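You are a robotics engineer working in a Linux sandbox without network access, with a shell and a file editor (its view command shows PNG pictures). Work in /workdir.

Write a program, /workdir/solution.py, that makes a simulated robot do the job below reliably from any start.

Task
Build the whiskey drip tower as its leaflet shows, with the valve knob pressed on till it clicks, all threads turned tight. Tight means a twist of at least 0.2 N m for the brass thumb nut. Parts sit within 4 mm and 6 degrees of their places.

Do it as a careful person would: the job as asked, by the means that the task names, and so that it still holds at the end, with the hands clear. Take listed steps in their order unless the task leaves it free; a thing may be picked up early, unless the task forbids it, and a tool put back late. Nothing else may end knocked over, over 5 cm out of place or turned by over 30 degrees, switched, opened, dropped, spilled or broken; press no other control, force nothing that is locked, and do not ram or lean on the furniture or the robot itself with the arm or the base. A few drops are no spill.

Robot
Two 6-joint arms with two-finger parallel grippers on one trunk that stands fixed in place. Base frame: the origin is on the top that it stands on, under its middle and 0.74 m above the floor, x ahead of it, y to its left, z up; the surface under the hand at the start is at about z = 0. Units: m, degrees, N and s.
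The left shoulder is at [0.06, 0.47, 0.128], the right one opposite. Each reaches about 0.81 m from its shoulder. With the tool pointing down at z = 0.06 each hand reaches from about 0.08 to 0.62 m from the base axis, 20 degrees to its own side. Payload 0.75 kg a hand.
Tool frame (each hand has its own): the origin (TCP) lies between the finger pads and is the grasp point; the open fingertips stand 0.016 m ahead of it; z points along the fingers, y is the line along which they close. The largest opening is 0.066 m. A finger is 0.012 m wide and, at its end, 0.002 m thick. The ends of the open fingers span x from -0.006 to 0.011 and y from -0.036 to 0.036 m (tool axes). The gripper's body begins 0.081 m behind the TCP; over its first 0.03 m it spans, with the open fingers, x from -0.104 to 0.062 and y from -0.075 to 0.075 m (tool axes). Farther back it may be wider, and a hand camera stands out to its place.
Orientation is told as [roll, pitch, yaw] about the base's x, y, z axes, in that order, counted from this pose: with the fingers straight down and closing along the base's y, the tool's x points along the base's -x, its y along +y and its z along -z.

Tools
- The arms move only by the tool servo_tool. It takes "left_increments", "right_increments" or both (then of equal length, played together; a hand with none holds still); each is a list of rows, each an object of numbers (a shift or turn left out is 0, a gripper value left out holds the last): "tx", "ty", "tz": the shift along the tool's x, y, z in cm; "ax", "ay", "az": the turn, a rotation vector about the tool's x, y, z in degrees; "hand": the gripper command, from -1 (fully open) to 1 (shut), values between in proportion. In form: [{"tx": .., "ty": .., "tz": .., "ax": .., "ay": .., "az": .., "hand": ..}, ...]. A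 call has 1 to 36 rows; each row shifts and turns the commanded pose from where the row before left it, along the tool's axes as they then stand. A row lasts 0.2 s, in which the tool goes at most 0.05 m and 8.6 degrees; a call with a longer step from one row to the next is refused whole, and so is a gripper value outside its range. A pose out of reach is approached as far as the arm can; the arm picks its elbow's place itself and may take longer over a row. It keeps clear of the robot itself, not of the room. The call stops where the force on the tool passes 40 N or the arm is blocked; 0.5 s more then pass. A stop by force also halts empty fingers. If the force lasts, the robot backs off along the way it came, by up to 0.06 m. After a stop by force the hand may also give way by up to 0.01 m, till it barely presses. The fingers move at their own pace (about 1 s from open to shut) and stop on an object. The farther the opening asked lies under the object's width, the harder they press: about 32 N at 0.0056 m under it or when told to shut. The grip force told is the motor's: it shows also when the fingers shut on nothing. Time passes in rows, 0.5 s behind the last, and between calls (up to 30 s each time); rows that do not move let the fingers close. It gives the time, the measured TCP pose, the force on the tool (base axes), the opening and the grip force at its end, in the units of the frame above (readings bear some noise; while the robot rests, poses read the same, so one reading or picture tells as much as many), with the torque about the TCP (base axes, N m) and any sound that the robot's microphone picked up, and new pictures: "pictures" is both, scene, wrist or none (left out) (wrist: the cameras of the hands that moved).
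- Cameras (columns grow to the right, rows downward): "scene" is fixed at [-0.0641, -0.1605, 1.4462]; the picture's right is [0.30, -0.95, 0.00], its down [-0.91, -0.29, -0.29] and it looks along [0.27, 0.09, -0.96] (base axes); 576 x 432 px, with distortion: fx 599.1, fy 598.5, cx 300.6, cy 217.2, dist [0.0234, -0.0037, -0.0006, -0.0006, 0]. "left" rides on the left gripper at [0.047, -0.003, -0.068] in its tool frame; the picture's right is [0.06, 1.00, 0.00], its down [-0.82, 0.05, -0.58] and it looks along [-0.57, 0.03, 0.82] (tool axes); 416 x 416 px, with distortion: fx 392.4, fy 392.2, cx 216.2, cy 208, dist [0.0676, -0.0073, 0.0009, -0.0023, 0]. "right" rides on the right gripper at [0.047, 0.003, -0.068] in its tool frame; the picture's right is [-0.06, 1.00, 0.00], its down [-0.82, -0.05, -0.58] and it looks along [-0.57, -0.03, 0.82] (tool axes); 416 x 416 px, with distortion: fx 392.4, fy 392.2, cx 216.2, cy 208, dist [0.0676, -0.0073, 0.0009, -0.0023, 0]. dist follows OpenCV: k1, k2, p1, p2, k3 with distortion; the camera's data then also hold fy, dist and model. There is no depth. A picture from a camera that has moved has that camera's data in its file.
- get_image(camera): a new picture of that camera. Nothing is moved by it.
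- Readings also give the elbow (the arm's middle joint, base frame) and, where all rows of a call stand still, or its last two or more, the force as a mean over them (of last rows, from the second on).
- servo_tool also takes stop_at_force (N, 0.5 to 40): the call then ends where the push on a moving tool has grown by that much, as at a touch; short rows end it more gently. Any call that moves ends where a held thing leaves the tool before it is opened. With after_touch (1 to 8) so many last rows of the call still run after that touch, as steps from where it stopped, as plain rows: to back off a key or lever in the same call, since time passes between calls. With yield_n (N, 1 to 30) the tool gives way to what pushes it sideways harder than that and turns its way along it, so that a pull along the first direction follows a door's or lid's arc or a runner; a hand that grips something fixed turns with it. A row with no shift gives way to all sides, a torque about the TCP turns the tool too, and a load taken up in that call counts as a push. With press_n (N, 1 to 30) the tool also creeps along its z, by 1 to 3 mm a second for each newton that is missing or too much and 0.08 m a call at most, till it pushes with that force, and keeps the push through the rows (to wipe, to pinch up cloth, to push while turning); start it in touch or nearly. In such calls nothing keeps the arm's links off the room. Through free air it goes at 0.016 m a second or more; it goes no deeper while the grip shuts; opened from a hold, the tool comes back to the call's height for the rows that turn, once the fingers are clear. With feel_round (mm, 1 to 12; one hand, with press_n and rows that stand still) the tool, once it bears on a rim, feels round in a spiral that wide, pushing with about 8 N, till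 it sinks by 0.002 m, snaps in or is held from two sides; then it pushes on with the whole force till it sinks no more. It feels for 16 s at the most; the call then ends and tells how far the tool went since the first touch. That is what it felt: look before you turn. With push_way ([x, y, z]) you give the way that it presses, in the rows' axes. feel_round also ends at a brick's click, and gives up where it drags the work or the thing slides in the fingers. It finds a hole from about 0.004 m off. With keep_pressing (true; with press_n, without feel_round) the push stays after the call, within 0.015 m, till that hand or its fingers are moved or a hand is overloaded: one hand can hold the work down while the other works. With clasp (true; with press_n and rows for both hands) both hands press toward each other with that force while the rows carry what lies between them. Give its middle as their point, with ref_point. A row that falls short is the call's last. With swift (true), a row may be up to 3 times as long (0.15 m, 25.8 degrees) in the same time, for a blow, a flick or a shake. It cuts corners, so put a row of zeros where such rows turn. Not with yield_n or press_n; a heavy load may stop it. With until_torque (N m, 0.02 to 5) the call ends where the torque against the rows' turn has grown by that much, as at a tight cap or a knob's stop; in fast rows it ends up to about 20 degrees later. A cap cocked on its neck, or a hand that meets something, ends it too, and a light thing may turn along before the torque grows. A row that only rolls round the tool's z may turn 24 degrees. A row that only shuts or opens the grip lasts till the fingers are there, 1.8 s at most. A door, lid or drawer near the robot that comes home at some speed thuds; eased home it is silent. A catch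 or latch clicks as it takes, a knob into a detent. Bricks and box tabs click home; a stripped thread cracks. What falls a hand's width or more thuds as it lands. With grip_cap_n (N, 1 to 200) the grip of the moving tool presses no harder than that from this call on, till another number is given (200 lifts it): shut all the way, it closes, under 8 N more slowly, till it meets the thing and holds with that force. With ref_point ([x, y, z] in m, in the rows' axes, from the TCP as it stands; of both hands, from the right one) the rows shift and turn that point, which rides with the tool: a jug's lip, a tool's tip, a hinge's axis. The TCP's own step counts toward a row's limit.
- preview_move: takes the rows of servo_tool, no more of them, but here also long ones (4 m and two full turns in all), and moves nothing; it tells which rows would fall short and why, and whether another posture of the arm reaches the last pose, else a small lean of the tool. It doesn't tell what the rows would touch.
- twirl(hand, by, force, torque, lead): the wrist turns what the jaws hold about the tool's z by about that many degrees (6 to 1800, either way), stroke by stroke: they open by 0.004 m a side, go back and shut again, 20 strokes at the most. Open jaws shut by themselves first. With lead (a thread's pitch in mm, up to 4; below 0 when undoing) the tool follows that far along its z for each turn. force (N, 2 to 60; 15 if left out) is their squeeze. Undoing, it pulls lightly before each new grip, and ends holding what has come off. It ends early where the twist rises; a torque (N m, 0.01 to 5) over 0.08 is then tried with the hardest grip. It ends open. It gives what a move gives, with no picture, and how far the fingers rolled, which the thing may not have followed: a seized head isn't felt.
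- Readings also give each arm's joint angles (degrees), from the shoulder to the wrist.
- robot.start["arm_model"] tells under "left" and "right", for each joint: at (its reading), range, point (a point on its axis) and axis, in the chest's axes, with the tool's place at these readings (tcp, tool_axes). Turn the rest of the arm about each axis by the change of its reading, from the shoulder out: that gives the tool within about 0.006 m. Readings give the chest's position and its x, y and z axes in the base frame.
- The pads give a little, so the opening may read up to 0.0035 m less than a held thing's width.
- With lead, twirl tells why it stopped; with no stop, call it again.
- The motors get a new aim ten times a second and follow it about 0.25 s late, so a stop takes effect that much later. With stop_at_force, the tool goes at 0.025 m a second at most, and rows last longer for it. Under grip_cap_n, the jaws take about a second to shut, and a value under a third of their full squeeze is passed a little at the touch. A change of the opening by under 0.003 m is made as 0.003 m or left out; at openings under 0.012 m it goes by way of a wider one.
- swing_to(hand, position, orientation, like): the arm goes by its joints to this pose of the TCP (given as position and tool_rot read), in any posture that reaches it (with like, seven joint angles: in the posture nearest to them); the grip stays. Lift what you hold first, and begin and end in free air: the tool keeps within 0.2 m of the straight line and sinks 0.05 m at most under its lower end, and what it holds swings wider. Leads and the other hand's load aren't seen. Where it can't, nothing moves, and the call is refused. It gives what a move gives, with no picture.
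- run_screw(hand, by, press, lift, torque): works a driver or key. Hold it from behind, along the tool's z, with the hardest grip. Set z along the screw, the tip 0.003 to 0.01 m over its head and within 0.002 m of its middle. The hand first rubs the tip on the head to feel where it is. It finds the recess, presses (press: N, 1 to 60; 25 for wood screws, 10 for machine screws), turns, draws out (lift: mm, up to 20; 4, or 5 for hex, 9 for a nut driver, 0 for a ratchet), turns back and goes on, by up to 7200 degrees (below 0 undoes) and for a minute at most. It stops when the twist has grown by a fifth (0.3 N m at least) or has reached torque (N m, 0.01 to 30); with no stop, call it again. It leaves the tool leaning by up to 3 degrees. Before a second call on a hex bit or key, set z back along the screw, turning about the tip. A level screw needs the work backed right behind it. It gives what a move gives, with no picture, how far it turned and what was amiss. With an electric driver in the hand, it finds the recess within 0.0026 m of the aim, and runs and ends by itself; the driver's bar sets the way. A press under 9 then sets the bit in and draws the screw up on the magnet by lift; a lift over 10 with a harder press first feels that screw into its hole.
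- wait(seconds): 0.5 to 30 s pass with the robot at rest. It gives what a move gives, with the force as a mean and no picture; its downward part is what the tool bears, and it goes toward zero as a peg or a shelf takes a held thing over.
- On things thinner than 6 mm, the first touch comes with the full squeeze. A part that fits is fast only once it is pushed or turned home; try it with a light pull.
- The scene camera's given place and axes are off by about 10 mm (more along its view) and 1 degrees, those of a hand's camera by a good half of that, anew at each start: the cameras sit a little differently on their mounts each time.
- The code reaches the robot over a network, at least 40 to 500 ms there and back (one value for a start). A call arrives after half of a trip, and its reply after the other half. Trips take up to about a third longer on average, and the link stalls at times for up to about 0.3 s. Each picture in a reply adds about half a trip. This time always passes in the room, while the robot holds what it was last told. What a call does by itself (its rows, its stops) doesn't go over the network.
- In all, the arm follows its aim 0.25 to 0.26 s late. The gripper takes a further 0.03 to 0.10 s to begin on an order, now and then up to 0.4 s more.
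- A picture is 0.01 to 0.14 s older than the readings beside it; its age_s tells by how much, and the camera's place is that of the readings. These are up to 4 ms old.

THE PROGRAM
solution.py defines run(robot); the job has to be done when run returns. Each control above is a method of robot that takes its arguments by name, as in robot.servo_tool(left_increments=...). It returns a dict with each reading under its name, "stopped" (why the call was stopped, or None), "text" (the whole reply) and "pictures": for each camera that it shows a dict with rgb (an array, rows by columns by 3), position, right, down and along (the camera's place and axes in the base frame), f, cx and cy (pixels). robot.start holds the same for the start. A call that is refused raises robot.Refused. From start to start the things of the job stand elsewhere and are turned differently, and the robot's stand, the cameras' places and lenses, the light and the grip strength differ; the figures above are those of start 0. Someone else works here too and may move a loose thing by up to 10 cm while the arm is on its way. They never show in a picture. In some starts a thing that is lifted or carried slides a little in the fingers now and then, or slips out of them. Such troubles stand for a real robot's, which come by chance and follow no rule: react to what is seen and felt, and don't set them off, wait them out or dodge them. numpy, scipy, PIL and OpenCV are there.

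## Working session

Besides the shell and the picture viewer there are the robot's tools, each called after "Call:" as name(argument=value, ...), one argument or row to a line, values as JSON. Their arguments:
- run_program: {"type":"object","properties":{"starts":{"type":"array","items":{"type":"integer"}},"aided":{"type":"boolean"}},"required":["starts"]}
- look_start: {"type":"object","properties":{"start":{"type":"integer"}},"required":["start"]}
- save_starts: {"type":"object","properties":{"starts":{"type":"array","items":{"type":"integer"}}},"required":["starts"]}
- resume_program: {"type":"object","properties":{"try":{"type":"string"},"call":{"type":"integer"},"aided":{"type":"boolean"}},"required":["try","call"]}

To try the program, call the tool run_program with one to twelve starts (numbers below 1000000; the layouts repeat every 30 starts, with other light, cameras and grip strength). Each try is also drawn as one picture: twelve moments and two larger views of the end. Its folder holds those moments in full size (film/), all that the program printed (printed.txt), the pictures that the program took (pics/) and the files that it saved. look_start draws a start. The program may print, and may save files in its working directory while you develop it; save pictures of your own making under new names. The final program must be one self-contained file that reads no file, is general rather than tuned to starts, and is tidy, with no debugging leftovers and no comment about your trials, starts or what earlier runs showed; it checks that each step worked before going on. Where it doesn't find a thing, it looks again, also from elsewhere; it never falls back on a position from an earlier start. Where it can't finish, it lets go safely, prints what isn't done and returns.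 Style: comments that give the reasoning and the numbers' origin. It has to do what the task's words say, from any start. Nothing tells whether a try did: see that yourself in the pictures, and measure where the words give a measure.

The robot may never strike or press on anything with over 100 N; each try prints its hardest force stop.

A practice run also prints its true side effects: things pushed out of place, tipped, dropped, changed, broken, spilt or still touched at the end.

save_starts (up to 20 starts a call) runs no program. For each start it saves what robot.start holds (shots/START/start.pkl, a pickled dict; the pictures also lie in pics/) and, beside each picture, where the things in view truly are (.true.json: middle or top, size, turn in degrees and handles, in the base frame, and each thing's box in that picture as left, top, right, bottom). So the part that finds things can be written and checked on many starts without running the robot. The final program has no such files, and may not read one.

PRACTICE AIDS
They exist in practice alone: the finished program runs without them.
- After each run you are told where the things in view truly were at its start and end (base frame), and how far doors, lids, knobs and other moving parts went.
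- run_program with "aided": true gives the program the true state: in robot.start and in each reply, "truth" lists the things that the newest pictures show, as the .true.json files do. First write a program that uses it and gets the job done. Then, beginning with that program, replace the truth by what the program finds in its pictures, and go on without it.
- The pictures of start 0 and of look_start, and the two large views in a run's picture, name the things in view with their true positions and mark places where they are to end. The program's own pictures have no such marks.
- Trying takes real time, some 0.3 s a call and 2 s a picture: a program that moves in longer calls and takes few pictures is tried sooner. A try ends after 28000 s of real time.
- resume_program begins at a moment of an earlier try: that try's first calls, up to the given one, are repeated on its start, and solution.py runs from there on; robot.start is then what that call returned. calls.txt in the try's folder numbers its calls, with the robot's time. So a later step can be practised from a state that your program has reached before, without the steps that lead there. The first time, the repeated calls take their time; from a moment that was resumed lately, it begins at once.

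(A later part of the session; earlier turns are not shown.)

```bash
cd /workdir && cat src/m_plan.py src/o_turn.py src/p_job.py dev.py e9.py e12.py e13.py
```

```text
# ---------------------------------------------------------------- choosing a grasp

class Grasp:
    """A way to hold a part: the pads close on `width` at `point` (part's axes, mm), `ahead` of the TCP."""

    def __init__(self, point, heading, lean, width, ahead, cost, play):
        self.tool = frame(np.array(point) * MM, leaning(heading * DEG, lean * DEG)) @ frame((0, 0, -ahead * MM))
        self.width, self.lean, self.cost = width * MM, lean, cost
        self.opening = min(OPEN, self.width + play * MM)


def grasps(*grips, steepest=80, plays=(15,)):
    """Grasps at all leans for grips given as (point, heading, width, ahead, cost); the fingers open `plays` wider."""
    leans = [side * lean for lean in (8, 16, 24, 31, 38, 44, 50, 57, 64, 72, 80) for side in (1, -1) if lean <= steepest]
    return [Grasp(point, heading, lean, width, ahead, cost + ((abs(lean) - 45) / 35) ** 2 + (15 - play) / 6, play)
            for point, heading, width, ahead, cost in grips for lean in leans for play in plays]


def across(width, height, ahead, cost=0.0):
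    return (0, 0, height), 0, width, ahead, cost


# Squat parts go between the very fingertips, whose lowest corner is then about 8 mm under the given height.
# A deck is taken by the web between its big hole and an edge.
GRASPS = {
    FLASK: grasps(across(29.6, 63, 10), across(56, 24, 9, 1)),
    SHORT: grasps(across(16, 76, 6), across(16, 62, 6, 0.2), across(16, 46, 6, 0.6), across(16, 62, 12.5, 2)),
    LONG: grasps(across(16, 96, 6), across(16, 80, 6), across(16, 62, 6, 0.2), across(16, 46, 6, 0.6),
                 across(16, 72, 12.5, 2)),
    DECK: grasps(*[(point, heading + back, width, 13, 0) for back in (0, 180) for point, heading, width in (
        ((0, -39.3, 7), 0, 29.4), ((0, 46.8, 7), 0, 44.4), ((46.3, 0, 7), 90, 43.4), ((-46.3, 0, 7), 90, 43.4))],
        steepest=50),
    JAR: grasps(across(58, 61, 9), across(58, 48, 8, 0.2)),
    FILTER: grasps(across(12, 69, 9), across(12, 58, 8, 0.3), across(12, 58, 12, 1.5), across(12, 42, 11, 2)),
    BASKET: grasps(across(49.4, 49.5, 11)),
    SPREADER: grasps(across(24, 13.5, 12), plays=(15, 8)),
    NUT: grasps(across(25.6, 10.5, 11), across(25.6, 15, 12, 1.5), plays=(15, 8)),
    TANK: grasps(across(58, 72, 9), across(58, 58, 8, 0.2)),
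    VALVE: grasps(across(12, 77, 10)),
    LID: grasps(across(58, 16.5, 12)),
    KNOB: grasps(across(22, 10.5, 11), across(22, 15, 12, 1.5), plays=(15, 8)),
}
SPINS = turn_pose(np.arange(0, 360, 7.5) * DEG)


def tools_at(pose, shape, choices):
    """Tool poses (grasps x turns) for a part at a pose; a round part may be taken from any side."""
    if shape.round and tilt_of(pose) > 5 * DEG:
        # The turns count from the one that has the fingers closing level.
        pose = pose @ turn_pose(math.atan2(pose[2, 1], pose[2, 0]))
    return pose @ (SPINS if shape.round else SPINS[:1]) @ np.array([grasp.tool for grasp in choices])[:, None]


def course_cost(room, arm, courses, openings, without, cost=None):
    """The worst crowding over several stacks of tool poses (grasps x turns), skipping what is ruled out already."""
    joints = [arm.joints_for(tools) for tools in courses]
    cost = np.zeros(joints[0].shape[:-1]) if cost is None else cost.copy()
    for before, after in zip(joints[:1] + joints, joints):
        cost[~arm.in_range(after) | (abs(after - before).max(-1) > 70 * DEG)] = np.inf
    for postures in joints:
        for opening in np.unique(openings):
            left = np.isfinite(cost) & (openings == opening)[:, None]
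            if left.any():
                cost[left] = np.maximum(cost[left], room.crowding(arm, postures[left], opening, without))
    return cost


class Place:
    """Where a load is put: its pose, how far over that it first meets something, and how far it is left to fall."""

    def __init__(self, pose, entry=0.0, fall=0.0, final=False):
        self.pose, self.entry, self.fall, self.final = pose, entry, fall, final


class Plan:
    def __init__(self, cost=np.inf, part=None, arm=None, grasp=None, place=None):
        self.cost, self.part, self.arm, self.grasp, self.place = cost, part, arm, grasp, place


def cheapest(plans):
    return min(plans, key=lambda plan: plan.cost, default=Plan())


LIFT = 0.04         # takes a part out of a stand or holder, and over the small parts around it
RUN_IN = 0.045      # the straight last piece of the way to a grasp


class Planner(Bench):
    def pick_costs(self, arm, part, pose, choices):
        tools = tools_at(pose, part.shape, choices)
        courses = [tools, tools @ frame((0, 0, -0.02)), tools @ frame((0, 0, -RUN_IN))]
        openings = np.array([grasp.opening for grasp in choices])
        cost = course_cost(self.room, arm, courses, openings, [part])
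        courses = [tools, raised(tools, LIFT / 2), raised(tools, LIFT)]
        return tools, course_cost(self.room, arm, courses, openings, [part], cost)

    def place_costs(self, arm, part, place, choices):
        tools = tools_at(place.pose, part.shape, choices)
        widths = np.array([grasp.width for grasp in choices])
        cost = course_cost(self.room, arm, [raised(tools, place.fall)], np.minimum(widths + 8 * MM, OPEN), [part])
        top = place.entry + 0.026
        heights = np.linspace(place.fall, top, 2 + int((top - place.fall) / 0.015))
        return tools, course_cost(self.room, arm, [raised(tools, height) for height in heights], widths, [part], cost)

    def free_places(self, part, count=7):
        """Roomy spots, well apart, where a part can be put down for a while; a pointed one goes into a ring stand."""
        others = [each for each in self.room.parts if each is not part and not each.astray]
        places = []
        if part.shape in (JAR, TANK):
            places = [Place(raised(stand.pose, 1 * MM), 0.022) for stand in others if stand.shape is STAND and all(
                length((each.middle - stand.middle)[:2]) > 0.057 for each in others if each.shape.round and each is not stand)]
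        spots = np.array([(x, y, 0) for x in np.arange(0.1, 0.6, 0.02) for y in np.arange(-0.45, 0.46, 0.02)])
        trays = [block(tray.pose, (-0.15, -0.15, -1), (0.15, 0.15, 1)) for tray in others if tray.shape is TRAY]
        off_trays = distances(spots, trays)
        spots[off_trays < 0, 2] = TRAY_TOP
        solids = self.room.fixed[1:] + self.room.pegs + [solid for each in others if each.shape is not TRAY
                                        for solid in each.shape.solids(each.pose)]
        room = distances(spots + np.array([0.012, 0.06])[:, None, None] * UP, solids).min(0) - part.shape.radius
        worth = np.minimum(room, 0.07) - 0.05 * length(spots - (0.28, 0, 0))
        worth[(room < 0.015) | ((off_trays > -0.6 * part.shape.radius) & (off_trays < part.shape.radius + 0.012))] = -1
        while len(places) < count and worth.max() > -1:
            spot = spots[worth.argmax()]
            worth[length(spots - spot) < 0.1] = -1
            yaws = [0] if part.shape.round else yaw_of(self.foot.pose) + np.arange(4) * math.pi / 2
            places += [Place(frame(spot, turn(2, yaw))) for yaw in yaws]
        return places

    def plan_with(self, part, place, picks, endings):
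        choices = GRASPS[part.shape]
        costs = {arm: picks[arm] + endings[arm] + [grasp.cost for grasp in choices] for arm in self.arms}
        return cheapest(Plan(cost.min(), part, arm, choices[cost.argmin()], place) for arm, cost in costs.items())

    def choose(self, step):
        """The best first move toward a step: to the seat, or to a spot from which the part can be taken better."""
        loose = [part for part in self.room.parts if part.shape is step.shape and not part.fitted]
        choices = GRASPS[step.shape]

        def picks(part, pose):
            return {arm: self.pick_costs(arm, part, pose, choices)[1].min(1) for arm in self.arms}

        def endings(place):
            return {arm: self.place_costs(arm, loose[0], place, choices)[1].min(1) for arm in self.arms}

        starts, spots, best = {part: picks(part, part.pose) for part in loose}, None, Plan()
        # Letting a part slide down the last piece counts against a plan, as does putting it down in between.
        for fall, penalty in ((0, 0), (0.012, 2), (0.03, 5), (0.06, 9), (0.1, 14)):
            if fall > step.entry - 0.01 and fall or best.cost < penalty + 2:
                break
            seat = Place(self.seat_of(step), step.entry, fall, final=True)
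            ending = {arm: cost + penalty for arm, cost in endings(seat).items()}
            best = cheapest([best] + [self.plan_with(part, seat, starts[part], ending) for part in loose])
            if best.cost > min(cost.min() for cost in ending.values()) + 4:
                spots = spots or [(spot, picks(loose[0], spot.pose), endings(spot)) for spot in self.free_places(loose[0])]
                for spot, again, setting in spots:
                    onward = self.plan_with(loose[0], seat, again, ending).cost + 1
                    best = cheapest([best] + [self.plan_with(part, spot, starts[part], {
                        arm: cost + onward for arm, cost in setting.items()}) for part in loose])
        if not np.isfinite(best.cost):
            raise NoWay("no grasp suits the %s" % step.shape.name)
        return best

    def seat_of(self, step):
        return self.foot.pose @ frame(step.spot)

    def best_tool(self, arm, place):
        """The tool's pose and its cost with the load, as it is held, at a place."""
        held = copy.copy(arm.grasp)
        held.tool = inverse(arm.hold)
        tools, cost = self.place_costs(arm, arm.load, place, [held])
        return tools[0, cost.argmin()], cost.min()


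# ---------------------------------------------------------------- turning the nuts

TURNING = grasps(across(25.6, 12, 11), steepest=57, plays=(11,))


class Turner(Fitter):
    def plan_strokes(self, nut, seat):
        """The arm, the grasp and its turns (clockwise, in order) that give the longest free stroke about a nut."""
        best = (-np.inf, None)
        turns = np.arange(len(SPINS))
        for arm in self.arms:
            tools = tools_at(seat, NUT, TURNING)
            cost = course_cost(self.room, arm, [tools, raised(tools, nut.pose[2, 3] - seat[2, 3] + 0.01)],
                               np.array([grasp.opening for grasp in TURNING]), [nut])
            joints = arm.joints_for(tools)
            cost[~(abs(joints - np.roll(joints, 1, 1)).max(-1) < 22 * DEG)] = np.inf
            for count in range(4, 20):
                runs = (turns[:, None] - np.arange(count)) % len(turns)
                worth = math.log(count) - 0.35 * cost[:, runs].max(-1)
                grasp, first = np.unravel_index(worth.argmax(), worth.shape)
                if worth.max() > best[0]:
                    best = (worth.max(), (arm, TURNING[grasp], SPINS[runs[first]]))
        if best[1] is None:
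            raise NoWay("no hand can turn the nut")
        return best[1]


# ---------------------------------------------------------------- the job

STEPS = ([Step(FLASK, FOOT, (0, 0), 18, 24)] + [Step(SHORT, FOOT, rod, 18, 250) for rod in ROD_PLACES]
         + [Step(DECK, FOOT, (0, 0), 106, 250), Step(JAR, DECK, (0, 0), 92, 114), Step(FILTER, JAR, (0, 0), 118, 162),
            Step(BASKET, FILTER, (0, 0), 122, 196), Step(SPREADER, FILTER, (0, 0), 178, 196)]
         + [Step(LONG, FOOT, rod, 114, 250) for rod in ROD_PLACES] + [Step(DECK, FOOT, (0, 0), 222, 250)]
         + [Step(NUT, FOOT, rod, 230, 250) for rod in ROD_PLACES]
         + [Step(TANK, DECK, (0, 0), 208, 230), Step(VALVE, TANK, (0, 0), 225, 290), Step(LID, VALVE, (0, 0), 283, 316),
            Step(KNOB, VALVE, (0, 0), 306, 316)])


class Builder(Turner):
    def empty_hands(self):
        """After a trouble: puts down what is still held, and takes both hands away."""
        self.link.call("wait", seconds=1)
        for arm in sorted(self.arms, key=lambda arm: arm.load is not None):
            arm.stay()
            if arm.holding:
                load = arm.tool @ arm.hold
                if length((load[:3, 3] - self.foot.pose[:3, 3])[:2]) < 0.075 and load[2, 3] < ROD_TIP + 0.01:
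                    arm.glide(raised(arm.tool, min(ROD_TIP + 0.015 - load[2, 3], self.step.spot[2] + self.step.entry + 0.015 - load[2, 3])))
                self.put_down(arm, min(self.free_places(arm.load), key=lambda place: self.best_tool(arm, place)[1]))
            elif arm.load:
                arm.load.pose, arm.load.astray = frame((arm.tool @ arm.hold)[:3, 3] * (1, 1, 0)), True
                arm.load = None
                arm.grip(min(OPEN, arm.grasp.width + 0.008))
            if arm.tool[2, 3] < 0.15 or self.room.gaps(arm, arm.joints) < 0.01:
                self.withdraw(arm)
            self.park(arm)

    def attempt(self, step):
        for part in [part for part in self.room.parts if part.astray]:
            if part.shape is step.shape and length((part.pose[:3, 3] - self.seat_of(step)[:3, 3])[:2]) < 0.03:
                arm = self.nearer_arm(part.middle)
                self.find_tower(arm)
                if self.inspect(step, part, arm):
                    return
            self.room.parts.remove(part)
            self.search(part.shape, part.middle)
        if all(part.fitted for part in self.room.parts if part.shape is step.shape):
            self.search(step.shape)
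        for _ in range(3):
            for arm in self.arms:
                if self.room.gaps(arm, arm.joints) < 0.015:
                    self.withdraw(arm)
                self.park(arm)
            plan = self.choose(step)
            say('  plan', plan.arm.name, 'lean', plan.grasp.lean, 'w', plan.grasp.width / MM, 'cost %.1f' % plan.cost, 'fall', plan.place.fall, 'from', plan.part.pose[:3, 3] / MM, '' if plan.place.final else ('RELAY', plan.place.pose[:3, 3] / MM)) #D
            self.pick(plan)
            if plan.place.final:
                return self.install(plan.arm, step, plan.place)
            self.put_down(plan.arm, plan.place)
        raise Trouble("the %s cannot be taken as it has to be" % step.shape.name)

    def install(self, arm, step, place):
        seat = self.thread(arm, step, place)
        self.lower(arm, seat, place.fall)
        part = self.release(arm)
        part.pose = seat
        self.withdraw(arm)
        if not self.inspect(step, part, arm, [arm.look()]):
            part.astray = True
            raise Trouble("the %s is not on its seat" % part.shape.name)

    def carry_out(self, step):
        self.step = step
        say('STEP', '-', step.shape.name, 't=%.0f' % self.link.reading['t']) #D
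        for tries in range(TRIES):
            try:
                if tries:
                    self.empty_hands()
                return self.attempt(step)
            except Trouble as trouble:
                print("%s: %s" % (step.shape.name, trouble))
                say('  TROUBLE', trouble) #D
                keep(self, 'trouble') #D
        raise Trouble("the %s could not be fitted" % step.shape.name)
import pickle,sys,time,os,glob
_f=open('log.txt','w')
def say(*a): print(*a,file=_f,flush=True)
np.set_printoptions(precision=2,suppress=True,linewidth=220)
def extra(r): return ' | '.join(l for l in r['text'].split('\n') if not l.startswith(('t:','left','right','chest')))[:400]
def note(r):
    if r.get('stopped') or extra(r): say('      !! t=%.0f'%r['t'],r.get('stopped') or '',extra(r))
TRIES=5;T0=time.time();VIEWS=[];_n=[0]
def vplain(v): return dict({k:x for k,x in v.__dict__.items() if k in('focal','centre','size','rgb','joints','opening','tool','pose')},name=v.arm.name,told=v.arm.told_mount,cal=(v.arm.offset,v.arm.base,v.arm.mount))
def vdump(v,tag=''): VIEWS.append((v,tag))
def vsave():
    if VIEWS: pickle.dump([dict(vplain(v),tag=t) for v,t in VIEWS],open('views.pkl','wb'))
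def shot(tag,views,guesses,point=None):
    _n[0]+=1;ims=[];os.makedirs('dbg',exist_ok=True)
    for v in views:
        im=cv2.resize(v.rgb[...,::-1],None,fx=2,fy=2,interpolation=cv2.INTER_CUBIC)
        for g,col in zip(guesses,((0,255,0),(255,0,255),(255,255,0))):
            p,_,d=g.shape.edges(carry(inverse(g.pose),v.eye));p=carry(g.pose,p[d])
            if g.focus: p=p[length(p-g.focus[0])<g.focus[1]]
            uv=v.project(p)
            for x,y in uv[v.clear_at(uv)]: cv2.circle(im,(int(2*x+1),int(2*y+1)),1,col,-1)
        c=np.clip(2*v.project(carry(guesses[0].pose,guesses[0].shape.middle) if point is None else point),250,582)
        ims.append(cv2.getRectSubPix(im,(500,500),tuple(map(float,c))))
    if ims: cv2.imwrite('dbg/%03d_%s.jpg'%(_n[0],tag),np.hstack(ims))
    say('      [%d]'%_n[0])
    pickle.dump(([vplain(v) for v in views],[(g.shape.name,g.pose) for g in guesses]),open('dbg/%03d.pkl'%_n[0],'wb'))
SHAPES={s.name:s for s in globals().values() if isinstance(s,Shape)}
class _P(pickle.Pickler):
    def persistent_id(self,o): return o.name if isinstance(o,Shape) else 'LINK' if isinstance(o,Link) else None
def keep(b,tag,**extra):
    t=b.link.reading['t'];_P(open('ck_%s_%.1f.pkl'%(tag,t),'wb')).dump((b,extra));tag=='hover' or say('== keep',tag,t,'cpu %.0f real %.0f'%(time.process_time(),time.time()-T0))
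def restore(robot):
    link=Link(robot);s=os.getcwd().split('_start')[-1]
    class U(pickle.Unpickler):
        def persistent_load(self,k): return link if k=='LINK' else SHAPES[k]
        def find_class(self,m,n): return globals()[n] if n in globals() and m.startswith('<') else super().find_class(m,n)
    f=sorted(glob.glob('../*_start%s/ck_*_%.1f.pkl'%(s,robot.start['t'])))
    f=[x for x in f if 'trouble' not in x] or f
    if f:
        say('restore',f[-1]);b,x=U(open(f[-1],'rb')).load()
        if not hasattr(b.room,'pegs'): b.room.pegs=[b.room.fixed.pop()]
        return b,x
def run(robot):
    import types
    m=sys.modules.setdefault(__name__,types.ModuleType(__name__));m.__dict__.update({k:v for k,v in globals().items() if isinstance(v,type)})
    try: run1(robot)
    except Exception:
        import traceback;say(traceback.format_exc())
    vsave()
def run1(robot):
    r=restore(robot) if robot.start['t'] else None
    if r: b,x=r;k0=x['k']+1
    else:
        b=Builder(robot);b.survey();vsave();VIEWS.clear();k0=0;keep(b,'done',k=-1)
    for k in range(k0,LAST):
        b.carry_out(STEPS[k]);keep(b,'done%d'%k,k=k)
LAST=13
def mom(arm): return np.array(arm.link.reading[arm.name+'_moment'])
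def run1(robot):
    b,x=restore(robot)
    for k in (11,12): b.carry_out(STEPS[k])
    b.carry_out(Step(NUT, FOOT, ROD_PLACES[0], 237, 250))
    nut=[p for p in b.room.parts if p.shape is NUT and p.fitted][0];seat=raised(nut.pose,-7*MM)
    for a in b.arms: b.park(a)
    arm,grasp,spins=b.plan_strokes(nut,seat);say(arm.name,grasp.lean,len(spins))
    def see(tag):
        v=arm.look();d=max([p for p in b.room.parts if p.shape is DECK],key=lambda p:p.pose[2,3])
        g=Guess(NUT,nut.pose,1.5*MM,DEG);t=Guess(DECK,d.pose,1.5*MM,.2*DEG,hiding=NUT.solids(nut.pose),focus=(nut.middle,.06))
        fit([g,t],[v]);say(tag,'nut',(g.pose[:3,3]-seat[:3,3])/MM,'deck',(carry(t.pose@inverse(d.pose),seat[:3,3])-seat[:3,3])/MM,'%.2f %.2f'%(g.score,t.score));shot(tag,fit.views,[g,t]);return g.pose
    arm.grip(grasp.opening)
    def tools(): return frame(nut.pose[:3,3],seat[:3,:3])@spins@grasp.tool
    b.room.travel(arm,arm.joints_for(tools()[0]@frame((0,0,-RUN_IN))));see('far')
    arm.arrive(tools()[0]@frame((0,0,-.02)),tools()[0][:3,2]);arm.go_on(tools()[0])
    for k in range(16):
        nut.pose[2,3]=see('s%d'%k)[2,3];T=tools();e0=arm.tool[:3,3]-T[0,:3,3]
        arm.grip(0);m0=mom(arm);w=arm.width;t=arm.link.reading['t']
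        try: arm.follow(arm.paced(arm.joints_for(T[1:])),until_torque=0.3)
        except Stopped as s: say('stop')
        turned=wrap(yaw_of(arm.tool@inverse(grasp.tool))-yaw_of(T[0]@inverse(grasp.tool)));j=np.argmin(length(arm.joints_for(T)-arm.joints))
        say(k,'e0',e0/MM,'w %.1f %.1f'%(w/MM,arm.width/MM),'m0',m0,'m1',mom(arm),'F',arm.force,'turned %.0f'%(turned/DEG),'e1',(arm.tool[:3,3]-T[j,:3,3])/MM,'t',t)
        arm.grip(grasp.opening)
        arm.follow(arm.paced(arm.joints_for(T[j::-1])))
        keep(b,'stroke%d'%k,nut=nut,seat=seat,k=12)
    see('end');b.withdraw(arm);b.park(arm)
    for k in (16,17,18,19): b.carry_out(STEPS[k])
def run1(robot):
    b,x=restore(robot)
    for a in b.arms:
        if b.room.gaps(a,a.joints)<.015: b.withdraw(a)
        b.park(a)
    sp=[p for p in b.room.parts if p.shape is LONG and p.fitted][0]
    seat=b.foot.pose@frame(np.array([0,55,237])*MM)
    arm,grasp,spins=b.plan_strokes(Part(NUT,seat),seat);say(arm.name,grasp.lean,len(spins))
    arm.grip(.034)
    def series(tag,z,grips,**opt):
        T=raised(seat,z)@spins@grasp.tool;Q=arm.joints_for(T)
        if not arm.in_range(Q).all(): T=T[arm.in_range(Q)];Q=arm.joints_for(T)
        b.room.travel(arm,Q[0]);arm.arrive(T[0],T[0][:3,2]);say(tag,Q[[0,len(Q)//2,-1]]/DEG)
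        def e(i): return '%s F%s'%((arm.tool[:3,3]-T[i,:3,3])/MM,arm.force.round())
        for k in range(3):
            o=[]
            if grips: arm.grip(0);o+=['shut %.0f'%(arm.width/MM),e(0)]
            try: arm.follow(arm.paced(Q[1:]),**opt)
            except Stopped as s: o+=['STOP']
            o+=['forth',e(-1)]
            if grips: arm.grip(.034);o+=['open',e(-1)]
            arm.follow(arm.paced(Q[::-1]));o+=['back',e(0)];say('   ',*o)
    series('plain',.012,False)
    series('torque',.012,False,until_torque=.5)
    series('hold',-.036,True)
    series('hold+torque',-.036,True,until_torque=.5)
```

```bash
cd /workdir && cat src/n_act.py; cat lg.sh dbg.sh at.sh ck.py off.py ed.py
```

```text
# ---------------------------------------------------------------- taking and fitting parts

HOVER = 12 * MM     # how far over the first possible touch a part is lined up


class Step:
    """Where a part goes: on or into `onto`, at `spot` (mm, the foot's axes), first meeting it with its underside at
    the height `entry`."""

    def __init__(self, shape, onto, spot, height, entry):
        self.shape, self.onto = shape, onto
        self.spot, self.entry = np.array([*spot, height]) * MM, (entry - height) * MM


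def seen_well(guess, share=0.66):
    """A part that is there shows about three quarters of its edges, and one of glass under half; asks a share of that."""
    return guess.score > share * (0.45 if guess.shape.glassy else 0.76)


class Fitter(Planner):
    def hiding(self, *shown):
        """What may stand between a camera and the given parts."""
        solids = [solid for part in self.room.parts
                  if part not in shown and not (part.shape.glassy or part.astray or part.shape is TRAY)
                  and all(part is not arm.load for arm in self.arms) for solid in part.shape.solids(part.pose)]
        return solids + [solid for arm in self.arms if arm.load for solid in arm_solids(arm, arm.joints)[:6]]

    def watch(self, arm, point, without, ranges=(0.16, 0.2, 0.25), elevations=(8, 20, 35, 50)):
        """Two close pictures of a point, from ways as nearly level and as nearly square to each other as can be."""
        without = without + [part for part in self.room.parts if part.shape.glassy]
        if arm.opening < OPEN - 2 * MM:
            arm.grip(OPEN)
        postures, sights = self.room.viewpoints(arm, point, ranges, elevations, 0.026, without)
        eyes = (arm.tool_at(postures) @ arm.mount)[:, :3, 3]
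        level = unit(sights * (1, 1, 0))
        cost = 1.5 * sights[:, 2] ** 2 + 5 * length(eyes - point) + 0.1 * abs(postures[:, 3])
        alike = 3 * (level @ level.T) ** 2 + 0.15 * abs(postures[:, None] - postures).max(-1, initial=0)
        ahead = (cost + alike).min(1, initial=np.inf)
        views = []
        for _ in range(min(6, len(postures))):
            best = np.argmin(cost + ahead + 0.15 * abs(postures - arm.joints).max(1))
            cost[best] = np.inf
            try:
                self.room.travel(arm, postures[best], (0.022,))
            except NoWay:
                continue
            views.append(arm.look())
            ahead = alike[best]
            if len(views) == 2:
                break
        return views

    def find_tower(self, arm):
        """Finds the foot again, with all that stands on it, in case it has been pushed."""
        views = self.watch(arm, carry(self.foot.pose, (0, 0, 0.06)), self.room.parts, (0.3, 0.36), (35, 50))
        guess = fit([Guess(FOOT, self.foot.pose, (4 * MM, 4 * MM, 0.01 * MM), (0.01 * DEG, 0.01 * DEG, 2 * DEG),
                           hiding=self.hiding(self.foot))], views, (0, 5, 3, 1.5, 0.8))[0]
        say('   tower', (guess.pose[:3, 3] - self.foot.pose[:3, 3]) / MM, 'yaw %.2f score %.2f' % (wrap(yaw_of(guess.pose) - yaw_of(self.foot.pose)) / DEG, guess.score)) #D
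        shot('tower', views, [guess]) #D
        if seen_well(guess, 0.5):
            moved = guess.pose @ inverse(self.foot.pose)
            for part in self.room.parts:
                if part.fitted:
                    part.pose = moved @ part.pose

    def refit(self, part, views, shift):
        """Takes a part's pose from pictures; it has to show in the newest one."""
        hiding = self.hiding(part)
        guess = fit([Guess(part.shape, part.pose, shift, 5 * DEG, hiding=hiding)], views)[0]
        newest = fit([Guess(part.shape, guess.pose, 0.7 * MM, DEG, hiding=hiding)], views[-1:], (1.2, 0.8))[0]
        say('   refit', (guess.pose[:3, 3] - part.pose[:3, 3]) / MM, 'z %.1f' % (guess.pose[2, 3] / MM), 'tilt %.1f' % (tilt_of(guess.pose) / DEG), 'score %.2f %.2f' % (guess.score, newest.score)) #D
        shot('refit', views, [guess]) #D
        if not seen_well(newest, 0.48):
            part.astray = True
            raise Trouble("the %s is not where it was" % part.shape.name)
        part.pose = settled(part.shape, guess.pose)

    def pick(self, plan):
        arm, part, grasp = plan.arm, plan.part, plan.grasp

        def best_tool():
            tools, cost = self.pick_costs(arm, part, part.pose, [grasp])
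            if not np.isfinite(cost.min()):
                raise NoWay("the grasp chosen does not suit the %s as it lies" % part.shape.name)
            return tools[0, cost.argmin()]

        # The first look is from some 45 degrees off the one that the hand will have just before it takes the part.
        sight = (best_tool() @ arm.mount)[:3, 2]
        arm.grip(OPEN)
        first = self.look_at(arm, part.middle, (0.18, 0.24) if part.shape.round else (0.26, 0.32), (40, 55, 75),
                             without=[part], prefer=lambda _, sights: 3 * (sights @ sight - 0.7) ** 2)
        views = [first] if first else []
        if views:
            self.refit(part, views, 2 * MM)
        relative = inverse(part.pose) @ best_tool()
        arm.grip(grasp.opening)
        self.room.travel(arm, arm.joints_for(part.pose @ relative @ frame((0, 0, -RUN_IN))))
        self.refit(part, views + [arm.look()], 2 * MM)
        tool = part.pose @ relative
        arm.arrive(tool @ frame((0, 0, -0.028)), tool[:3, 2])
        # From here until it is in the hand, a trouble may well have pushed the part.
        part.astray = True
        arm.go_on(tool, stop_at_force=25)
        if length(arm.tool[:3, 3] - tool[:3, 3]) > 3.5 * MM:
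            arm.arrive(tool, tool[:3, 2], 1.2 * MM)
        arm.grip(0)
        say('   gripped %.1f' % (arm.width / MM), arm.link.reading[arm.name + '_grip_force'], (arm.tool[:3, 3] - tool[:3, 3]) / MM) #D
        # The pads bring the part to their middle, and square to them.
        middle = carry(inverse(relative), (0, 0, 0.01))
        slide = (carry(inverse(arm.tool) @ part.pose, middle) - carry(inverse(relative), middle)) * (1, 0, 1)
        arm.load, arm.grasp, arm.hold = part, grasp, frame(slide) @ inverse(relative)
        part.astray = False
        if not arm.holding:
            raise Trouble("the fingers did not close on the %s as they should" % part.shape.name)
        if part.shape is DECK and 0.015 < part.pose[2, 3] < 0.025:
            self.room.pegs.append(block(part.pose, DECK.plate[0] - 0.02 * UP, DECK.plate[1] - 0.012 * UP))
        arm.glide(raised(arm.tool, LIFT))

    def in_hand(self, arm):
        """Finds how the load sits; it may have slid along the pads and swung about their axis."""
        if not arm.holding:
            raise Trouble("the %s has left the hand" % arm.load.shape.name)
        view = arm.look()
        grip = frame((0, 0, 0.01))

        def tried(swing, shift, twist, blur):
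            pose = view.tool @ grip @ frame(rotation=turn(1, swing)) @ inverse(grip) @ arm.hold
            return fit([Guess(arm.load.shape, pose, (shift, 0.8 * MM, shift), (DEG, twist, DEG), view.tool[:3, :3],
                              focus=((view.tool @ grip)[:3, 3], 1))], [view], blur)[0]

        # One picture tells little of a swing, so the load is taken to have moved only if that fits clearly better.
        best = tried(0, 1 * MM, 0.4 * DEG, (3, 1.5, 0.8))
        kept = best.score
        for swings in ([0], np.arange(-75, 76, 10) * DEG):
            for swing in swings:
                guess = tried(swing, 3 * MM, 5 * DEG, (0, 6, 3, 1.5, 0.8))
                if guess.score > max(best.score, kept + 0.06) and seen_well(guess, 0.5):
                    best = guess
            if seen_well(best, 0.8):
                break
        change = inverse(view.tool) @ best.pose @ inverse(arm.hold) #D
        say('   in hand', carry(change, (0, 0, 0.01)) / MM - (0, 0, 10), rotation_vector(change[:3, :3]) / DEG, 'score %.2f %.2f' % (kept, best.score)) #D
        shot('hand', [view], [best], (view.tool @ grip)[:3, 3]) #D
        if seen_well(best, 0.4):
            arm.hold = inverse(view.tool) @ best.pose

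    def tool_over(self, arm, seat, near):
        """The tool's pose with its load at `seat`; a round load is turned so that the tool stands about as in `near`."""
        if arm.load.shape.round:
            wanted = (inverse(seat) @ near)[:3, 1]
            got = inverse(arm.hold)[:3, 1]
            seat = seat @ turn_pose(math.atan2(wanted[1], wanted[0]) - math.atan2(got[1], got[0]))
        return seat @ inverse(arm.hold)

    def bring(self, arm, place):
        """Carries the load to above a place; gives the tool's pose with it there."""
        for last in (False, True):
            near, cost = self.best_tool(arm, place)
            if not np.isfinite(cost):
                raise NoWay("the %s cannot be put there as it is held" % arm.load.shape.name)
            above = raised(near, place.entry + 0.026)
            if not last or length(above[:3, 3] - arm.tool[:3, 3]) > 0.02:
                self.room.travel(arm, arm.joints_for(above))
            if not last:
                self.in_hand(arm)
        return near

    def measure(self, arm, step):
        """Finds the load and what it goes onto in the same pictures.

        Gives the seat as this arm finds it, or None if the load is not in the hand as was thought.
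        """
        onto = [part for part in self.room.parts if part.shape is step.onto and part.fitted][-1]
        load, other = arm.load, self.other(arm)
        for last in (False, True):
            seat = self.seat_of(step)
            point = seat[:3, 3] + step.entry * UP
            others = self.watch(other, point + 0.008 * UP, [load], (0.16, 0.2, 0.25) if load.shape.round else (0.22, 0.28))
            own = arm.look()
            held = Guess(load.shape, own.tool @ arm.hold, 1.5 * MM, 2 * DEG, hiding=self.hiding(load))
            cover = [] if load.shape.glassy else load.shape.solids(held.pose)
            target = Guess(onto.shape, onto.pose, (1.5 * MM, 1.5 * MM, 0.8 * MM), (0.2 * DEG, 0.2 * DEG, 0.5 * DEG),
                           hiding=self.hiding(onto) + cover, focus=(point, 0.045 if load.shape.round else 0.1))
            fit([held, target], [own] + others, slack=[0] + [2 * MM] * len(others))
            found = target.pose @ inverse(onto.pose) @ seat
            shift = carry(found, step.entry * UP) - point
            say('   measure: load-entry', (held.pose[:3, 3] - point - shift) / MM, 'tilt', held.pose[:2, 2] / DEG, 'seat moved', shift / MM, 'scores %.2f %.2f' % (held.score, target.score), [round(yaw_of(v.pose[:, [2, 0, 1]]) / DEG) for v in [own] + others], '' if load.shape.round else 'yaw %.2f' % (wrap(yaw_of(held.pose) - yaw_of(found)) / DEG)) #D
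            shot('measure', fit.views, [held, target], point) #D
            if seen_well(held, 0.6):
                arm.hold = inverse(own.tool) @ held.pose
            if last or seen_well(target, 0.5) and length(shift[:2]) < 2.8 * MM:
                break
            self.find_tower(other)
        self.park(other)
        if not seen_well(target, 0.4) and onto is not self.foot:
            onto.fitted, onto.astray = False, True
            raise Trouble("the %s does not show in its place" % onto.shape.name)
        if not seen_well(held, 0.6):
            return None
        # What it goes onto may lean a little, but the load is offered upright.
        return frame(point + shift - step.entry * UP, turn(2, yaw_of(found))) if seen_well(target, 0.4) else seat

    def height_over(self, arm, seat):
        return (arm.tool @ arm.hold)[2, 3] - seat[2, 3]

    def thread(self, arm, step, place):
        """Lines the load up over its place and starts it on; gives the seat as this arm finds it."""
        for tries in range(4):
            near = self.bring(arm, place)
            arm.arrive(raised(self.tool_over(arm, place.pose, near), step.entry + HOVER), -UP, 1.5 * MM)
            seat = self.measure(arm, step)
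            if seat is None:
                continue
            place.pose, goal = seat, self.tool_over(arm, seat, near)
            arm.arrive(raised(goal, step.entry + 4 * MM), -UP)
            arm.go_on(raised(goal, max(step.entry - 9 * MM, 0)), 0.003)
            # Feeling round can drag the tower along, so it is kept for when plain pushing has failed twice.
            pushes = [{"force": 4}, {"force": 8}] + [{"force": 6, "feel_round": 3}] * (tries > 0)
            while (missed := self.height_over(arm, seat) > step.entry - 3 * MM) and pushes:
                arm.press(-UP, rows=3, **pushes.pop(0))
            if not missed:
                return seat
            arm.glide(raised(arm.tool, 0.025))
        raise Trouble("the %s does not go on" % step.shape.name)

    def lower(self, arm, seat, fall):
        """Takes a started load down to `fall` over its seat, in pieces, so that a jam is noticed before it is forced."""
        def left():
            return self.height_over(arm, seat) - fall

        forces = [4, 4, 7, 7, 10]
        while forces and (before := left()) > (5 * MM if fall else 9 * MM):
            arm.go_on(raised(arm.goal, -min(before - 2 * MM, 0.015)))
            if left() > max(before - 4 * MM, 5 * MM):
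                arm.press(-UP, forces.pop(0), 2)
                if left() > before - 4 * MM:
                    self.in_hand(arm)
        for force in () if fall else (4, 8):
            arm.press(-UP, force)
            if left() < 2.5 * MM:
                break
        say('   lowered to %.1f' % (left() / MM)) #D

    def withdraw(self, arm):
        """Takes an empty hand away from what is between or next to its fingers, in straight pieces, into the open."""
        for _ in range(4):
            tool = arm.tool
            back = -unit(tool[:3, 2] * (1, 1, 0))
            goals = [frame(0.04 * unit(way)) @ tool for way in (-tool[:3, 2], UP, UP - tool[:3, 2], back, back + 0.3 * UP)]
            gaps = [self.room.gaps(arm, arm.joints_for(between(tool, goal, 5 * MM, DEG)[1:])) for goal in goals]
            best = np.argmax([gap.min() + 0.1 * gap.mean() for gap in gaps])
            if gaps[best][-1] < self.room.gaps(arm, arm.joints) or gaps[best].min() < -0.5:
                return
            arm.glide(goals[best], 0.012)
            if gaps[best][-1] > 0.018:
                return

    def release(self, arm):
        """Opens the fingers so that they are as far from the load as from anything else."""
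        part, plays = arm.load, np.array([8, 13, 18, 26]) * MM
        part.pose = arm.tool @ arm.hold
        openings = np.minimum(arm.grasp.width + plays, OPEN)
        room = [min(self.room.gaps(arm, arm.joints, opening=opening, without=[part]), (opening - arm.grasp.width) / 2)
                + 0.05 * opening for opening in openings]
        arm.grip(openings[np.argmax(room)] if part.shape.round else openings[1])
        arm.load = None
        return part

    def put_down(self, arm, place):
        near = self.bring(arm, place)
        if tilt_of(place.pose) < DEG and arm.load.shape.height > 3 * arm.load.shape.radius:
            # A slender part topples unless it is truly upright, which only a view from the side tells.
            other = self.other(arm)
            views = self.watch(other, carry(arm.tool @ arm.hold, arm.load.shape.middle), [arm.load])
            self.park(other)
            held = Guess(arm.load.shape, arm.tool @ arm.hold, 1.5 * MM, 2 * DEG, hiding=self.hiding(arm.load))
            if seen_well(fit([held], [arm.look()] + views, slack=[0] + [2 * MM] * len(views))[0]):
                arm.hold = inverse(arm.tool) @ held.pose
        goal = self.tool_over(arm, place.pose, near)
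        arm.arrive(raised(goal, place.entry + 6 * MM), -UP, 1.2 * MM)
        arm.go_on(raised(goal, 1 * MM))
        arm.press(-UP, 2)
        part = self.release(arm)
        self.withdraw(arm)
        self.refit(part, [arm.look()], 2 * MM)

    def inspect(self, step, part, arm, views=()):
        """Whether pictures show a part on its seat, to 3 mm and 4 degrees; if so it counts as fitted."""
        seat, views = self.seat_of(step), list(views)
        for more in (False, True) if views else (True,):
            if more:
                views += self.watch(arm, carry(seat, part.shape.height * UP), [part], (0.16, 0.22, 0.28), (20, 35, 55))
            guess = fit([Guess(part.shape, seat, 1.5 * MM, 2 * DEG, hiding=self.hiding(part))], views)[0]
            off = carry(guess.pose, part.shape.middle) - carry(seat, part.shape.middle)
            say('   inspect', off / MM, 'tilt %.1f score %.2f' % (tilt_of(guess.pose) / DEG, guess.score)) #D
            shot('inspect', views, [guess]) #D
            if seen_well(guess) and length(off) < 3 * MM and tilt_of(guess.pose) < 4 * DEG:
                part.pose, part.fitted, part.astray = seat, True, False
                return True
        return False
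#!/bin/bash
# lg.sh runprefix [level]: 1 = steps and troubles, 2 = + measurements, 3 = all
for d in /workdir/runs/$1*; do echo "#### $(basename $d)"
case ${2:-1} in
1) grep -E '^(STEP|  TROUBLE|Traceback|  File|[A-Za-z<].*(Error|Trouble|NoWay)|END|calibrate|foot|  plan.*(RELAY|fall 0\.))|!! ' $d/log.txt | grep -v 'since the first touch' | awk '/^STEP/{s=$2" "$3" "$4" "$NF; next} {if(s){printf "[%s]\n",s; s=""} print} END{if(s)printf "last [%s]\n",s}' | cut -c1-210;;
2) grep -vE '^      (arrive|go_on|travel)|^   found' $d/log.txt | tr '\n' '~' | sed 's/~      \[\([0-9]*\)\]/ #\1/g' | tr '~' '\n' | sed 's/  */ /g' | cut -c1-200;;
3) cat $d/log.txt | tr '\n' '~' | sed 's/~      \[\([0-9]*\)\]/ #\1/g' | tr '~' '\n' | sed 's/  */ /g' | cut -c1-200;;
esac; done
#!/bin/bash
# dbg.sh run cols scale n...
cd /workdir; r=$(ls -d runs/$1* | tail -1); c=$2; s=$3; shift 3; f=""
for n in "$@"; do f="$f $(ls $r/dbg/$(printf %03d $n)_*.jpg)"; done
python3 show.py v/a.png $c $s $f
#!/bin/bash
# at.sh run tag -> call number
cd /workdir; r=$(ls -d runs/$1* | tail -1); for f in $r/ck_$2*; do t=${f##*_}; t=${t%.pkl}; echo $(basename $r) $(basename $f) $(grep " $t s " $r/calls.txt | head -1); done
from off import *
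import __main__
class FakeLink:
    reading={}
def ck(run,tag,i=-1):
    f=sorted(glob.glob('/workdir/runs/%s/ck_%s_*'%(run,tag)),key=lambda f:float(f.split('_')[-1][:-4]))[i]
    class U(pickle.Unpickler):
        def persistent_load(self,k): return FakeLink() if k=='LINK' else SHAPES[k]
        def find_class(self,m,n): return getattr(sys.modules['off'],n) if m.startswith('<') else super().find_class(m,n)
    Arm.joints=property(lambda s:s.aim);Arm.width=property(lambda s:s.opening)
    return U(open(f,'rb')).load()
# offline helpers: rebuild arms and views from a dump
import glob,pickle,time,sys
for _f in sorted(glob.glob('/workdir/src/[a-y]_*.py')): exec(compile(open(_f).read(),_f,'exec'))
from show import mont
np.set_printoptions(precision=2,suppress=True,linewidth=220)
def load_views(run):
    D=pickle.load(open(run+'/views.pkl','rb'));arms={};V=[]
    for d in D:
        if d['name'] not in arms:
            a=Arm.__new__(Arm);a.name=d['name'];a.side=1. if a.name=='right' else -1.;a.shoulder=np.array([.06,-.47*a.side,.128]);a.offset=np.zeros(6);a.base=np.eye(4);a.told_mount=a.mount=d['told'];a.load=None;a.opening=OPEN;arms[a.name]=a
        v=View.__new__(View);v.__dict__.update(d);v.arm=arms[d['name']];V.append(v)
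        if 'cal' in d: v.arm.offset,v.arm.base,v.arm.mount=d['cal']
    return arms,V
def bgr(v,s=1): return cv2.resize(v.rgb[...,::-1],None,fx=s,fy=s,interpolation=cv2.INTER_CUBIC)
def overlay(v,shape,pose,s=3,h=None,col=(0,255,0),im=None):
    p,_,d=shape.edges(carry(inverse(pose),v.eye));uv=v.project(carry(pose,p))
    im=bgr(v,s) if im is None else im
    for (x,y),k,c in zip(uv,d,v.clear_at(uv)):
        if c: cv2.circle(im,(int((x+.5)*s),int((y+.5)*s)),1,col if k else (255,0,255),-1)
    if h is None: return im
    c=(v.project(carry(pose,shape.middle))+.5)*s
    return cv2.getRectSubPix(im,(h,h),tuple(map(float,c)))
def ortho(V,z,p=1.5):
    x,y=np.meshgrid(np.arange(-50,850,p),np.arange(-700,700,p),indexing='ij');P=np.stack([x,y,0*x+z],-1)[::-1,::-1]*MM;acc=0;w=0
    for v in V:
        uv=v.project(P);m=v.clear_at(uv)*unit(v.eye-P)[...,2]**8
        acc=acc+m[...,None]*sample(v.rgb,uv)[...,::-1];w=w+m
    im=(acc/(w[...,None]+1e-9)).astype(np.uint8)
    for yy in range(-600,601,100):
        for xx in range(0,801,100): cv2.circle(im,(int((700-yy)/p),int((850-xx)/p)),2,(255,0,0),-1)
    return im
def say(*a): pass
def shot(*a): pass
SHAPES={s.name:s for s in list(globals().values()) if isinstance(s,Shape)}
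def load_shot(run,n):
    D,G=pickle.load(open(glob.glob('runs/%s*'%run)[-1]+'/dbg/%03d.pkl'%n,'rb'));V=[]
    for d in D:
        a=Arm.__new__(Arm);a.name=d['name'];a.offset,a.base,a.mount=d['cal'];v=View.__new__(View);v.__dict__.update(d);v.arm=a;V.append(v)
    return V,[(SHAPES[n],p) for n,p in G]
def sub(p,*pairs):
    p='/workdir/'+p;s=open(p).read()
    for a,b in zip(pairs[::2],pairs[1::2]):
        assert s.count(a)==1,(p,s.count(a),a)
        s=s.replace(a,b)
    open(p,'w').write(s)
def cut(p,a,b,new):
    p='/workdir/'+p;s=open(p).read();i=s.index(a);j=s.index(b,i+1) if b else len(s)
    open(p,'w').write(s[:i]+new+s[j:])
```

View /workdir/start0/pics/000_scene.png

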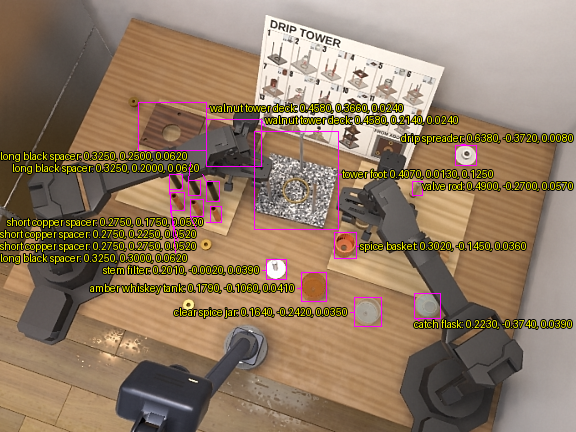

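```bash
cd /workdir && ls runs/ v/ && ls runs/029*/ && cat runs/030*/log.txt | cut -c1-330 && ./lg.sh 029 3 | tail -75
```

```text
runs/:
002_start1
004_start9
005_start9
006_start9
007_start21
007_start39
007_start9
008_start9
009_start1
010_start1
011_start1
012_start0
013_start17
013_start7
014_start13
014_start20
014_start22
014_start26
014_start6
014_start7
015_start13
016_start7
017_start7
018_start7
019_start7
020_start7
021_start17
021_start22
021_start6
021_start7
022_start6
022_start7
023_start6
024_start6
025_start6
026_start6
027_start6
028_start6
029_start6
030_start6

v/:
a.png
b.png
calls.txt
ck_stroke0_1627.9.pkl
ck_stroke10_1753.7.pkl
ck_stroke11_1768.2.pkl
ck_stroke12_1782.3.pkl
ck_stroke13_1797.3.pkl
ck_stroke14_1812.4.pkl
ck_stroke15_1827.8.pkl
ck_stroke1_1640.7.pkl
ck_stroke2_1652.8.pkl
ck_stroke3_1665.4.pkl
ck_stroke4_1677.8.pkl
ck_stroke5_1690.7.pkl
ck_stroke6_1703.1.pkl
ck_stroke7_1715.5.pkl
ck_stroke8_1728.7.pkl
ck_stroke9_1740.6.pkl
ck_trouble_1947.2.pkl
ck_trouble_2246.3.pkl
ck_trouble_2494.2.pkl
ck_trouble_2794.1.pkl
ck_trouble_3022.7.pkl
dbg
film
film.png
log.txt
pics
printed.txt
solution.py
restore ../021_start6/ck_done10_1317.5.pkl
left -44 13
      arrive [-0.35  0.61  8.99]
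      arrive [-0.2  -0.01  4.34]
      arrive [-0.58 -0.21 -0.85]
      arrive [-0.34 -0.69 -2.31]
plain [[ 58.09  31.92  45.7  -32.63  78.1   57.81]
 [ 46.18  18.07  68.11   4.17  50.5    0.5 ]
 [ 34.32  32.07  45.67  40.7   78.26 -56.47]]
    forth [  2.9    1.16 -10.59] F[-7.  4. -4.] back [-0.03 -1.25 -8.44] F[-4.  7. -5.]
    forth [ 3.14  0.49 -6.12] F[-7.  5. -3.] back [-0.18 -1.15 -5.79] F[-5.  8. -4.]
    forth [ 2.5   0.86 -5.52] F[-7.  4. -4.] back [ 1.26 -2.05 -3.98] F[-3.  6. -3.]
      arrive [-0.4   0.26 -1.54]
      arrive [-0.26  0.33  0.33]
torque [[ 58.09  31.92  45.7  -32.63  78.1   57.81]
 [ 46.18  18.07  68.11   4.17  50.5    0.5 ]
 [ 34.32  32.07  45.67  40.7   78.26 -56.47]]
    forth [ 1.91  1.75 -3.32] F[-6.  4. -4.] back [-0.22 -0.61 -0.87] F[-5.  8. -4.]
    forth [ 1.95  2.45 -0.66] F[-7.  5. -4.] back [-0.47 -1.16 -0.14] F[-4.  7. -3.]
    forth [1.79 1.89 0.53] F[-8.  5. -4.] back [-0.58 -0.39  0.6 ] F[-4.  8. -4.]
      travel left 1 0.005
      arrive [-0.58 -0.74 -0.09]
      arrive [ 0.79 -0.51  1.97]
      arrive [0.31 0.27 1.18]
      arrive [0.33 0.09 0.68]
hold [[ 58.11  30.28  57.73 -34.57  69.84  64.41]
 [ 46.21  18.25  77.01   4.22  41.41   0.43]
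 [ 34.36  30.43  57.71  42.63  70.04 -63.12]]
    shut 15 [ 0.57  0.01 -0.98] F[-4.  5.  0.] forth [-2.36  2.71  1.69] F[-15.  11.   3.] open [-0.07  2.51 -2.81] F[-6.  3. -1.] back [ 2.15  1.05 -2.03] F[-4.  7. -1.]
    shut 11 [11.96  9.93 -1.51] F[-1.  6.  1.] forth [-17.8  -18.05  -1.5 ] F[-5.  0. -2.] open [-8.33 -8.36 -1.5 ] F[-6.  4. -2.] back [-2.73 -2.54 -1.21] F[-4.  7. -3.]
    shut 12 [-0.19  0.14 -1.24] F[-4.  7.  0.] forth [-16.55 -15.15  -0.41] F[-10.   4.  -1.] open [-6.92 -6.87 -0.25] F[-5.  3. -2.] back [ 3.58  2.38 -1.55] F[-4.  6. -3.]
      arrive [-0.45  0.67 -1.09]
      arrive [-0.19 -0.71  0.87]
      arrive [ 0.22 -0.43  0.4 ]
hold+torque [[ 58.11  30.28  57.73 -34.57  69.84  64.41]
 [ 46.21  18.25  77.01   4.22  41.41   0.43]
 [ 34.36  30.43  57.71  42.63  70.04 -63.12]]
    shut 11 [ 1.68  1.02 -1.01] F[-4.  6.  0.] forth [-16.73 -16.09   1.19] F[-11.   4.  -3.] open [-6.44 -7.63  0.66] F[-8.  4. -2.] back [ 7.14  4.2  -1.68] F[-3.  7. -2.]
    shut 10 [ 4.84  0.86 -1.76] F[-5.  6.  0.] forth [-17.24 -19.39  -1.83] F[-7. -4. -2.] open [-5.9  -6.75 -2.65] F[-2. -1.  2.] back [10.65  7.05 -4.4 ] F[-4.  6. -2.]
    shut 10 [ 5.54  1.13 -3.92] F[-0. -0. -0.] forth [-17.73 -19.64  -3.87] F[-7. -3. -4.] open [-5.98 -8.36 -3.54] F[-6. -1. -1.] back [13.54 10.09 -8.43] F[-4.  7. -2.]
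 in hand [ 0.41 0.09 -0.2 ] [ 0.15 0.56 -0.27] score 0.66 0.66 #47
 arrive [ 1.24 -2.61 -0.23]
 arrive [ 0.4 0.37 -0.41]
 measure: load-entry [-1.03 -4.19 12.36] tilt [0.33 0.27] seat moved [ 0.64 3.65 -0.31] scores 0.70 0.91 [18, -20, -101] #48
 tower [0.17 9.78 0. ] yaw -0.34 score 0.48 #49
 measure: load-entry [-1.04 -5.4 12.31] tilt [0.29 0.18] seat moved [ 0.45 -4.77 -0.24] scores 0.68 0.90 [18, -20, -100] #50
 arrive [ 1.1 -1.73 1.19]
 arrive [-0.1 -0.26 -0.15]
 go_on [ 1.69 -2.06 1.01] F [1.2 1.5 0.8]
 go_on [ 0.43 -1.62 -6.4 ] F [0.4 2. 8.2]
 press [ 0.08 -0.08 0. ] F [-0.8 0.3 5.1]
 in hand [ 0.01 -0. -0.16] [-0.04 0.41 0.11] score 0.65 0.65 #51
 go_on [-1.16 0.76 -6.79] F [0.9 2.8 9.9]
 press [-0.52 -0.84 -6.97] F [ 0.2 -1.3 0.5]
 press [ 0.08 0.39 -1.08] F [0.8 0.8 6.8]
 lowered to 0.8
 inspect [ 0.73 -4.19 -0.32] tilt 0.2 score 0.73 #52
 inspect [ 0.17 -5.13 -0.2 ] tilt 0.0 score 0.70 #53
 TROUBLE the amber whiskey tank is not on its seat
== keep trouble 2494.2 cpu 58 real 1946
 tower [ 1.37 -9.19 -0. ] yaw -0.37 score 0.53 #54
 inspect [-1.56 3.79 -0.18] tilt 0.2 score 0.68 #55
 !! t=2545 heard: thud
 TROUBLE the amber whiskey tank is nowhere to be seen
== keep trouble 2794.1 cpu 90 real 2195
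 found amber whiskey tank [324.68 104.15 28.45] tilt 90 score 0.46
 plan left lean -50 w 58.0 cost 0.1 fall 0 from [324.68 104.15 28.45] 
 refit [ 0.36 0.08 -0.57] z 27.9 tilt 90.3 score 0.66 0.66 #56
 refit [ 0.04 -0.37 -0.51] z 27.4 tilt 89.8 score 0.64 0.65 #57
 arrive [ 1.25 -2.48 7.04]
 arrive [-1.58 -1.27 -0.7 ]
 arrive [ 0.5 -0.58 1.24]
 arrive [ 0.21 -0.05 -0.4 ]
 go_on [ 0.6 -0.39 -0.07] F [-0.9 -0.7 0.8]
 gripped 57.1 33.4 [-0.39 0.69 -0.44]
 in hand [ 0.38 0.23 -0.35] [-0.35 0.12 0.42] score 0.64 0.64 #58
 arrive [-4.01 0.64 -0.29]
 arrive [-0.98 -0.62 -0.29]
 measure: load-entry [ 0.3 -2.43 10. ] tilt [ 0.2 -0.05] seat moved [0.05 2.76 1.95] scores 0.61 0.40 [-69, 19, 100] #59
 arrive [0.76 0.58 0.12]
 arrive [-0.1 -0.57 -0.69]
 go_on [2.19 0.32 0.54] F [ 5.9 -6. 0.7]
 go_on [ 0.87 -0.48 -2.69] F [ 4.7 -4.5 1.3]
 press [-0.59 0.06 -6.06] F [ 4.3 -3.4 4.2]
 lowered to -0.7
 inspect [-1.52 3.76 -0.37] tilt 0.5 score 0.75 #60
 inspect [-1.57 3.75 -0.4 ] tilt 0.4 score 0.70 #61
 TROUBLE the amber whiskey tank is not on its seat
== keep trouble 3022.7 cpu 107 real 2368
Traceback (most recent call last):
 File "solution.py", line 2102, in run
 try: run1(robot)
 



^^^^^^^
 File "solution.py", line 2133, in run1
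 for k in (16,17,18,19): b.carry_out(STEPS[k])
 










^^^^^^^^^^
 File "solution.py", line 2056, in carry_out
 raise Trouble("the %s could not be fitted" % step.shape.name)
<run_path>.Trouble: the amber whiskey tank could not be fitted
```

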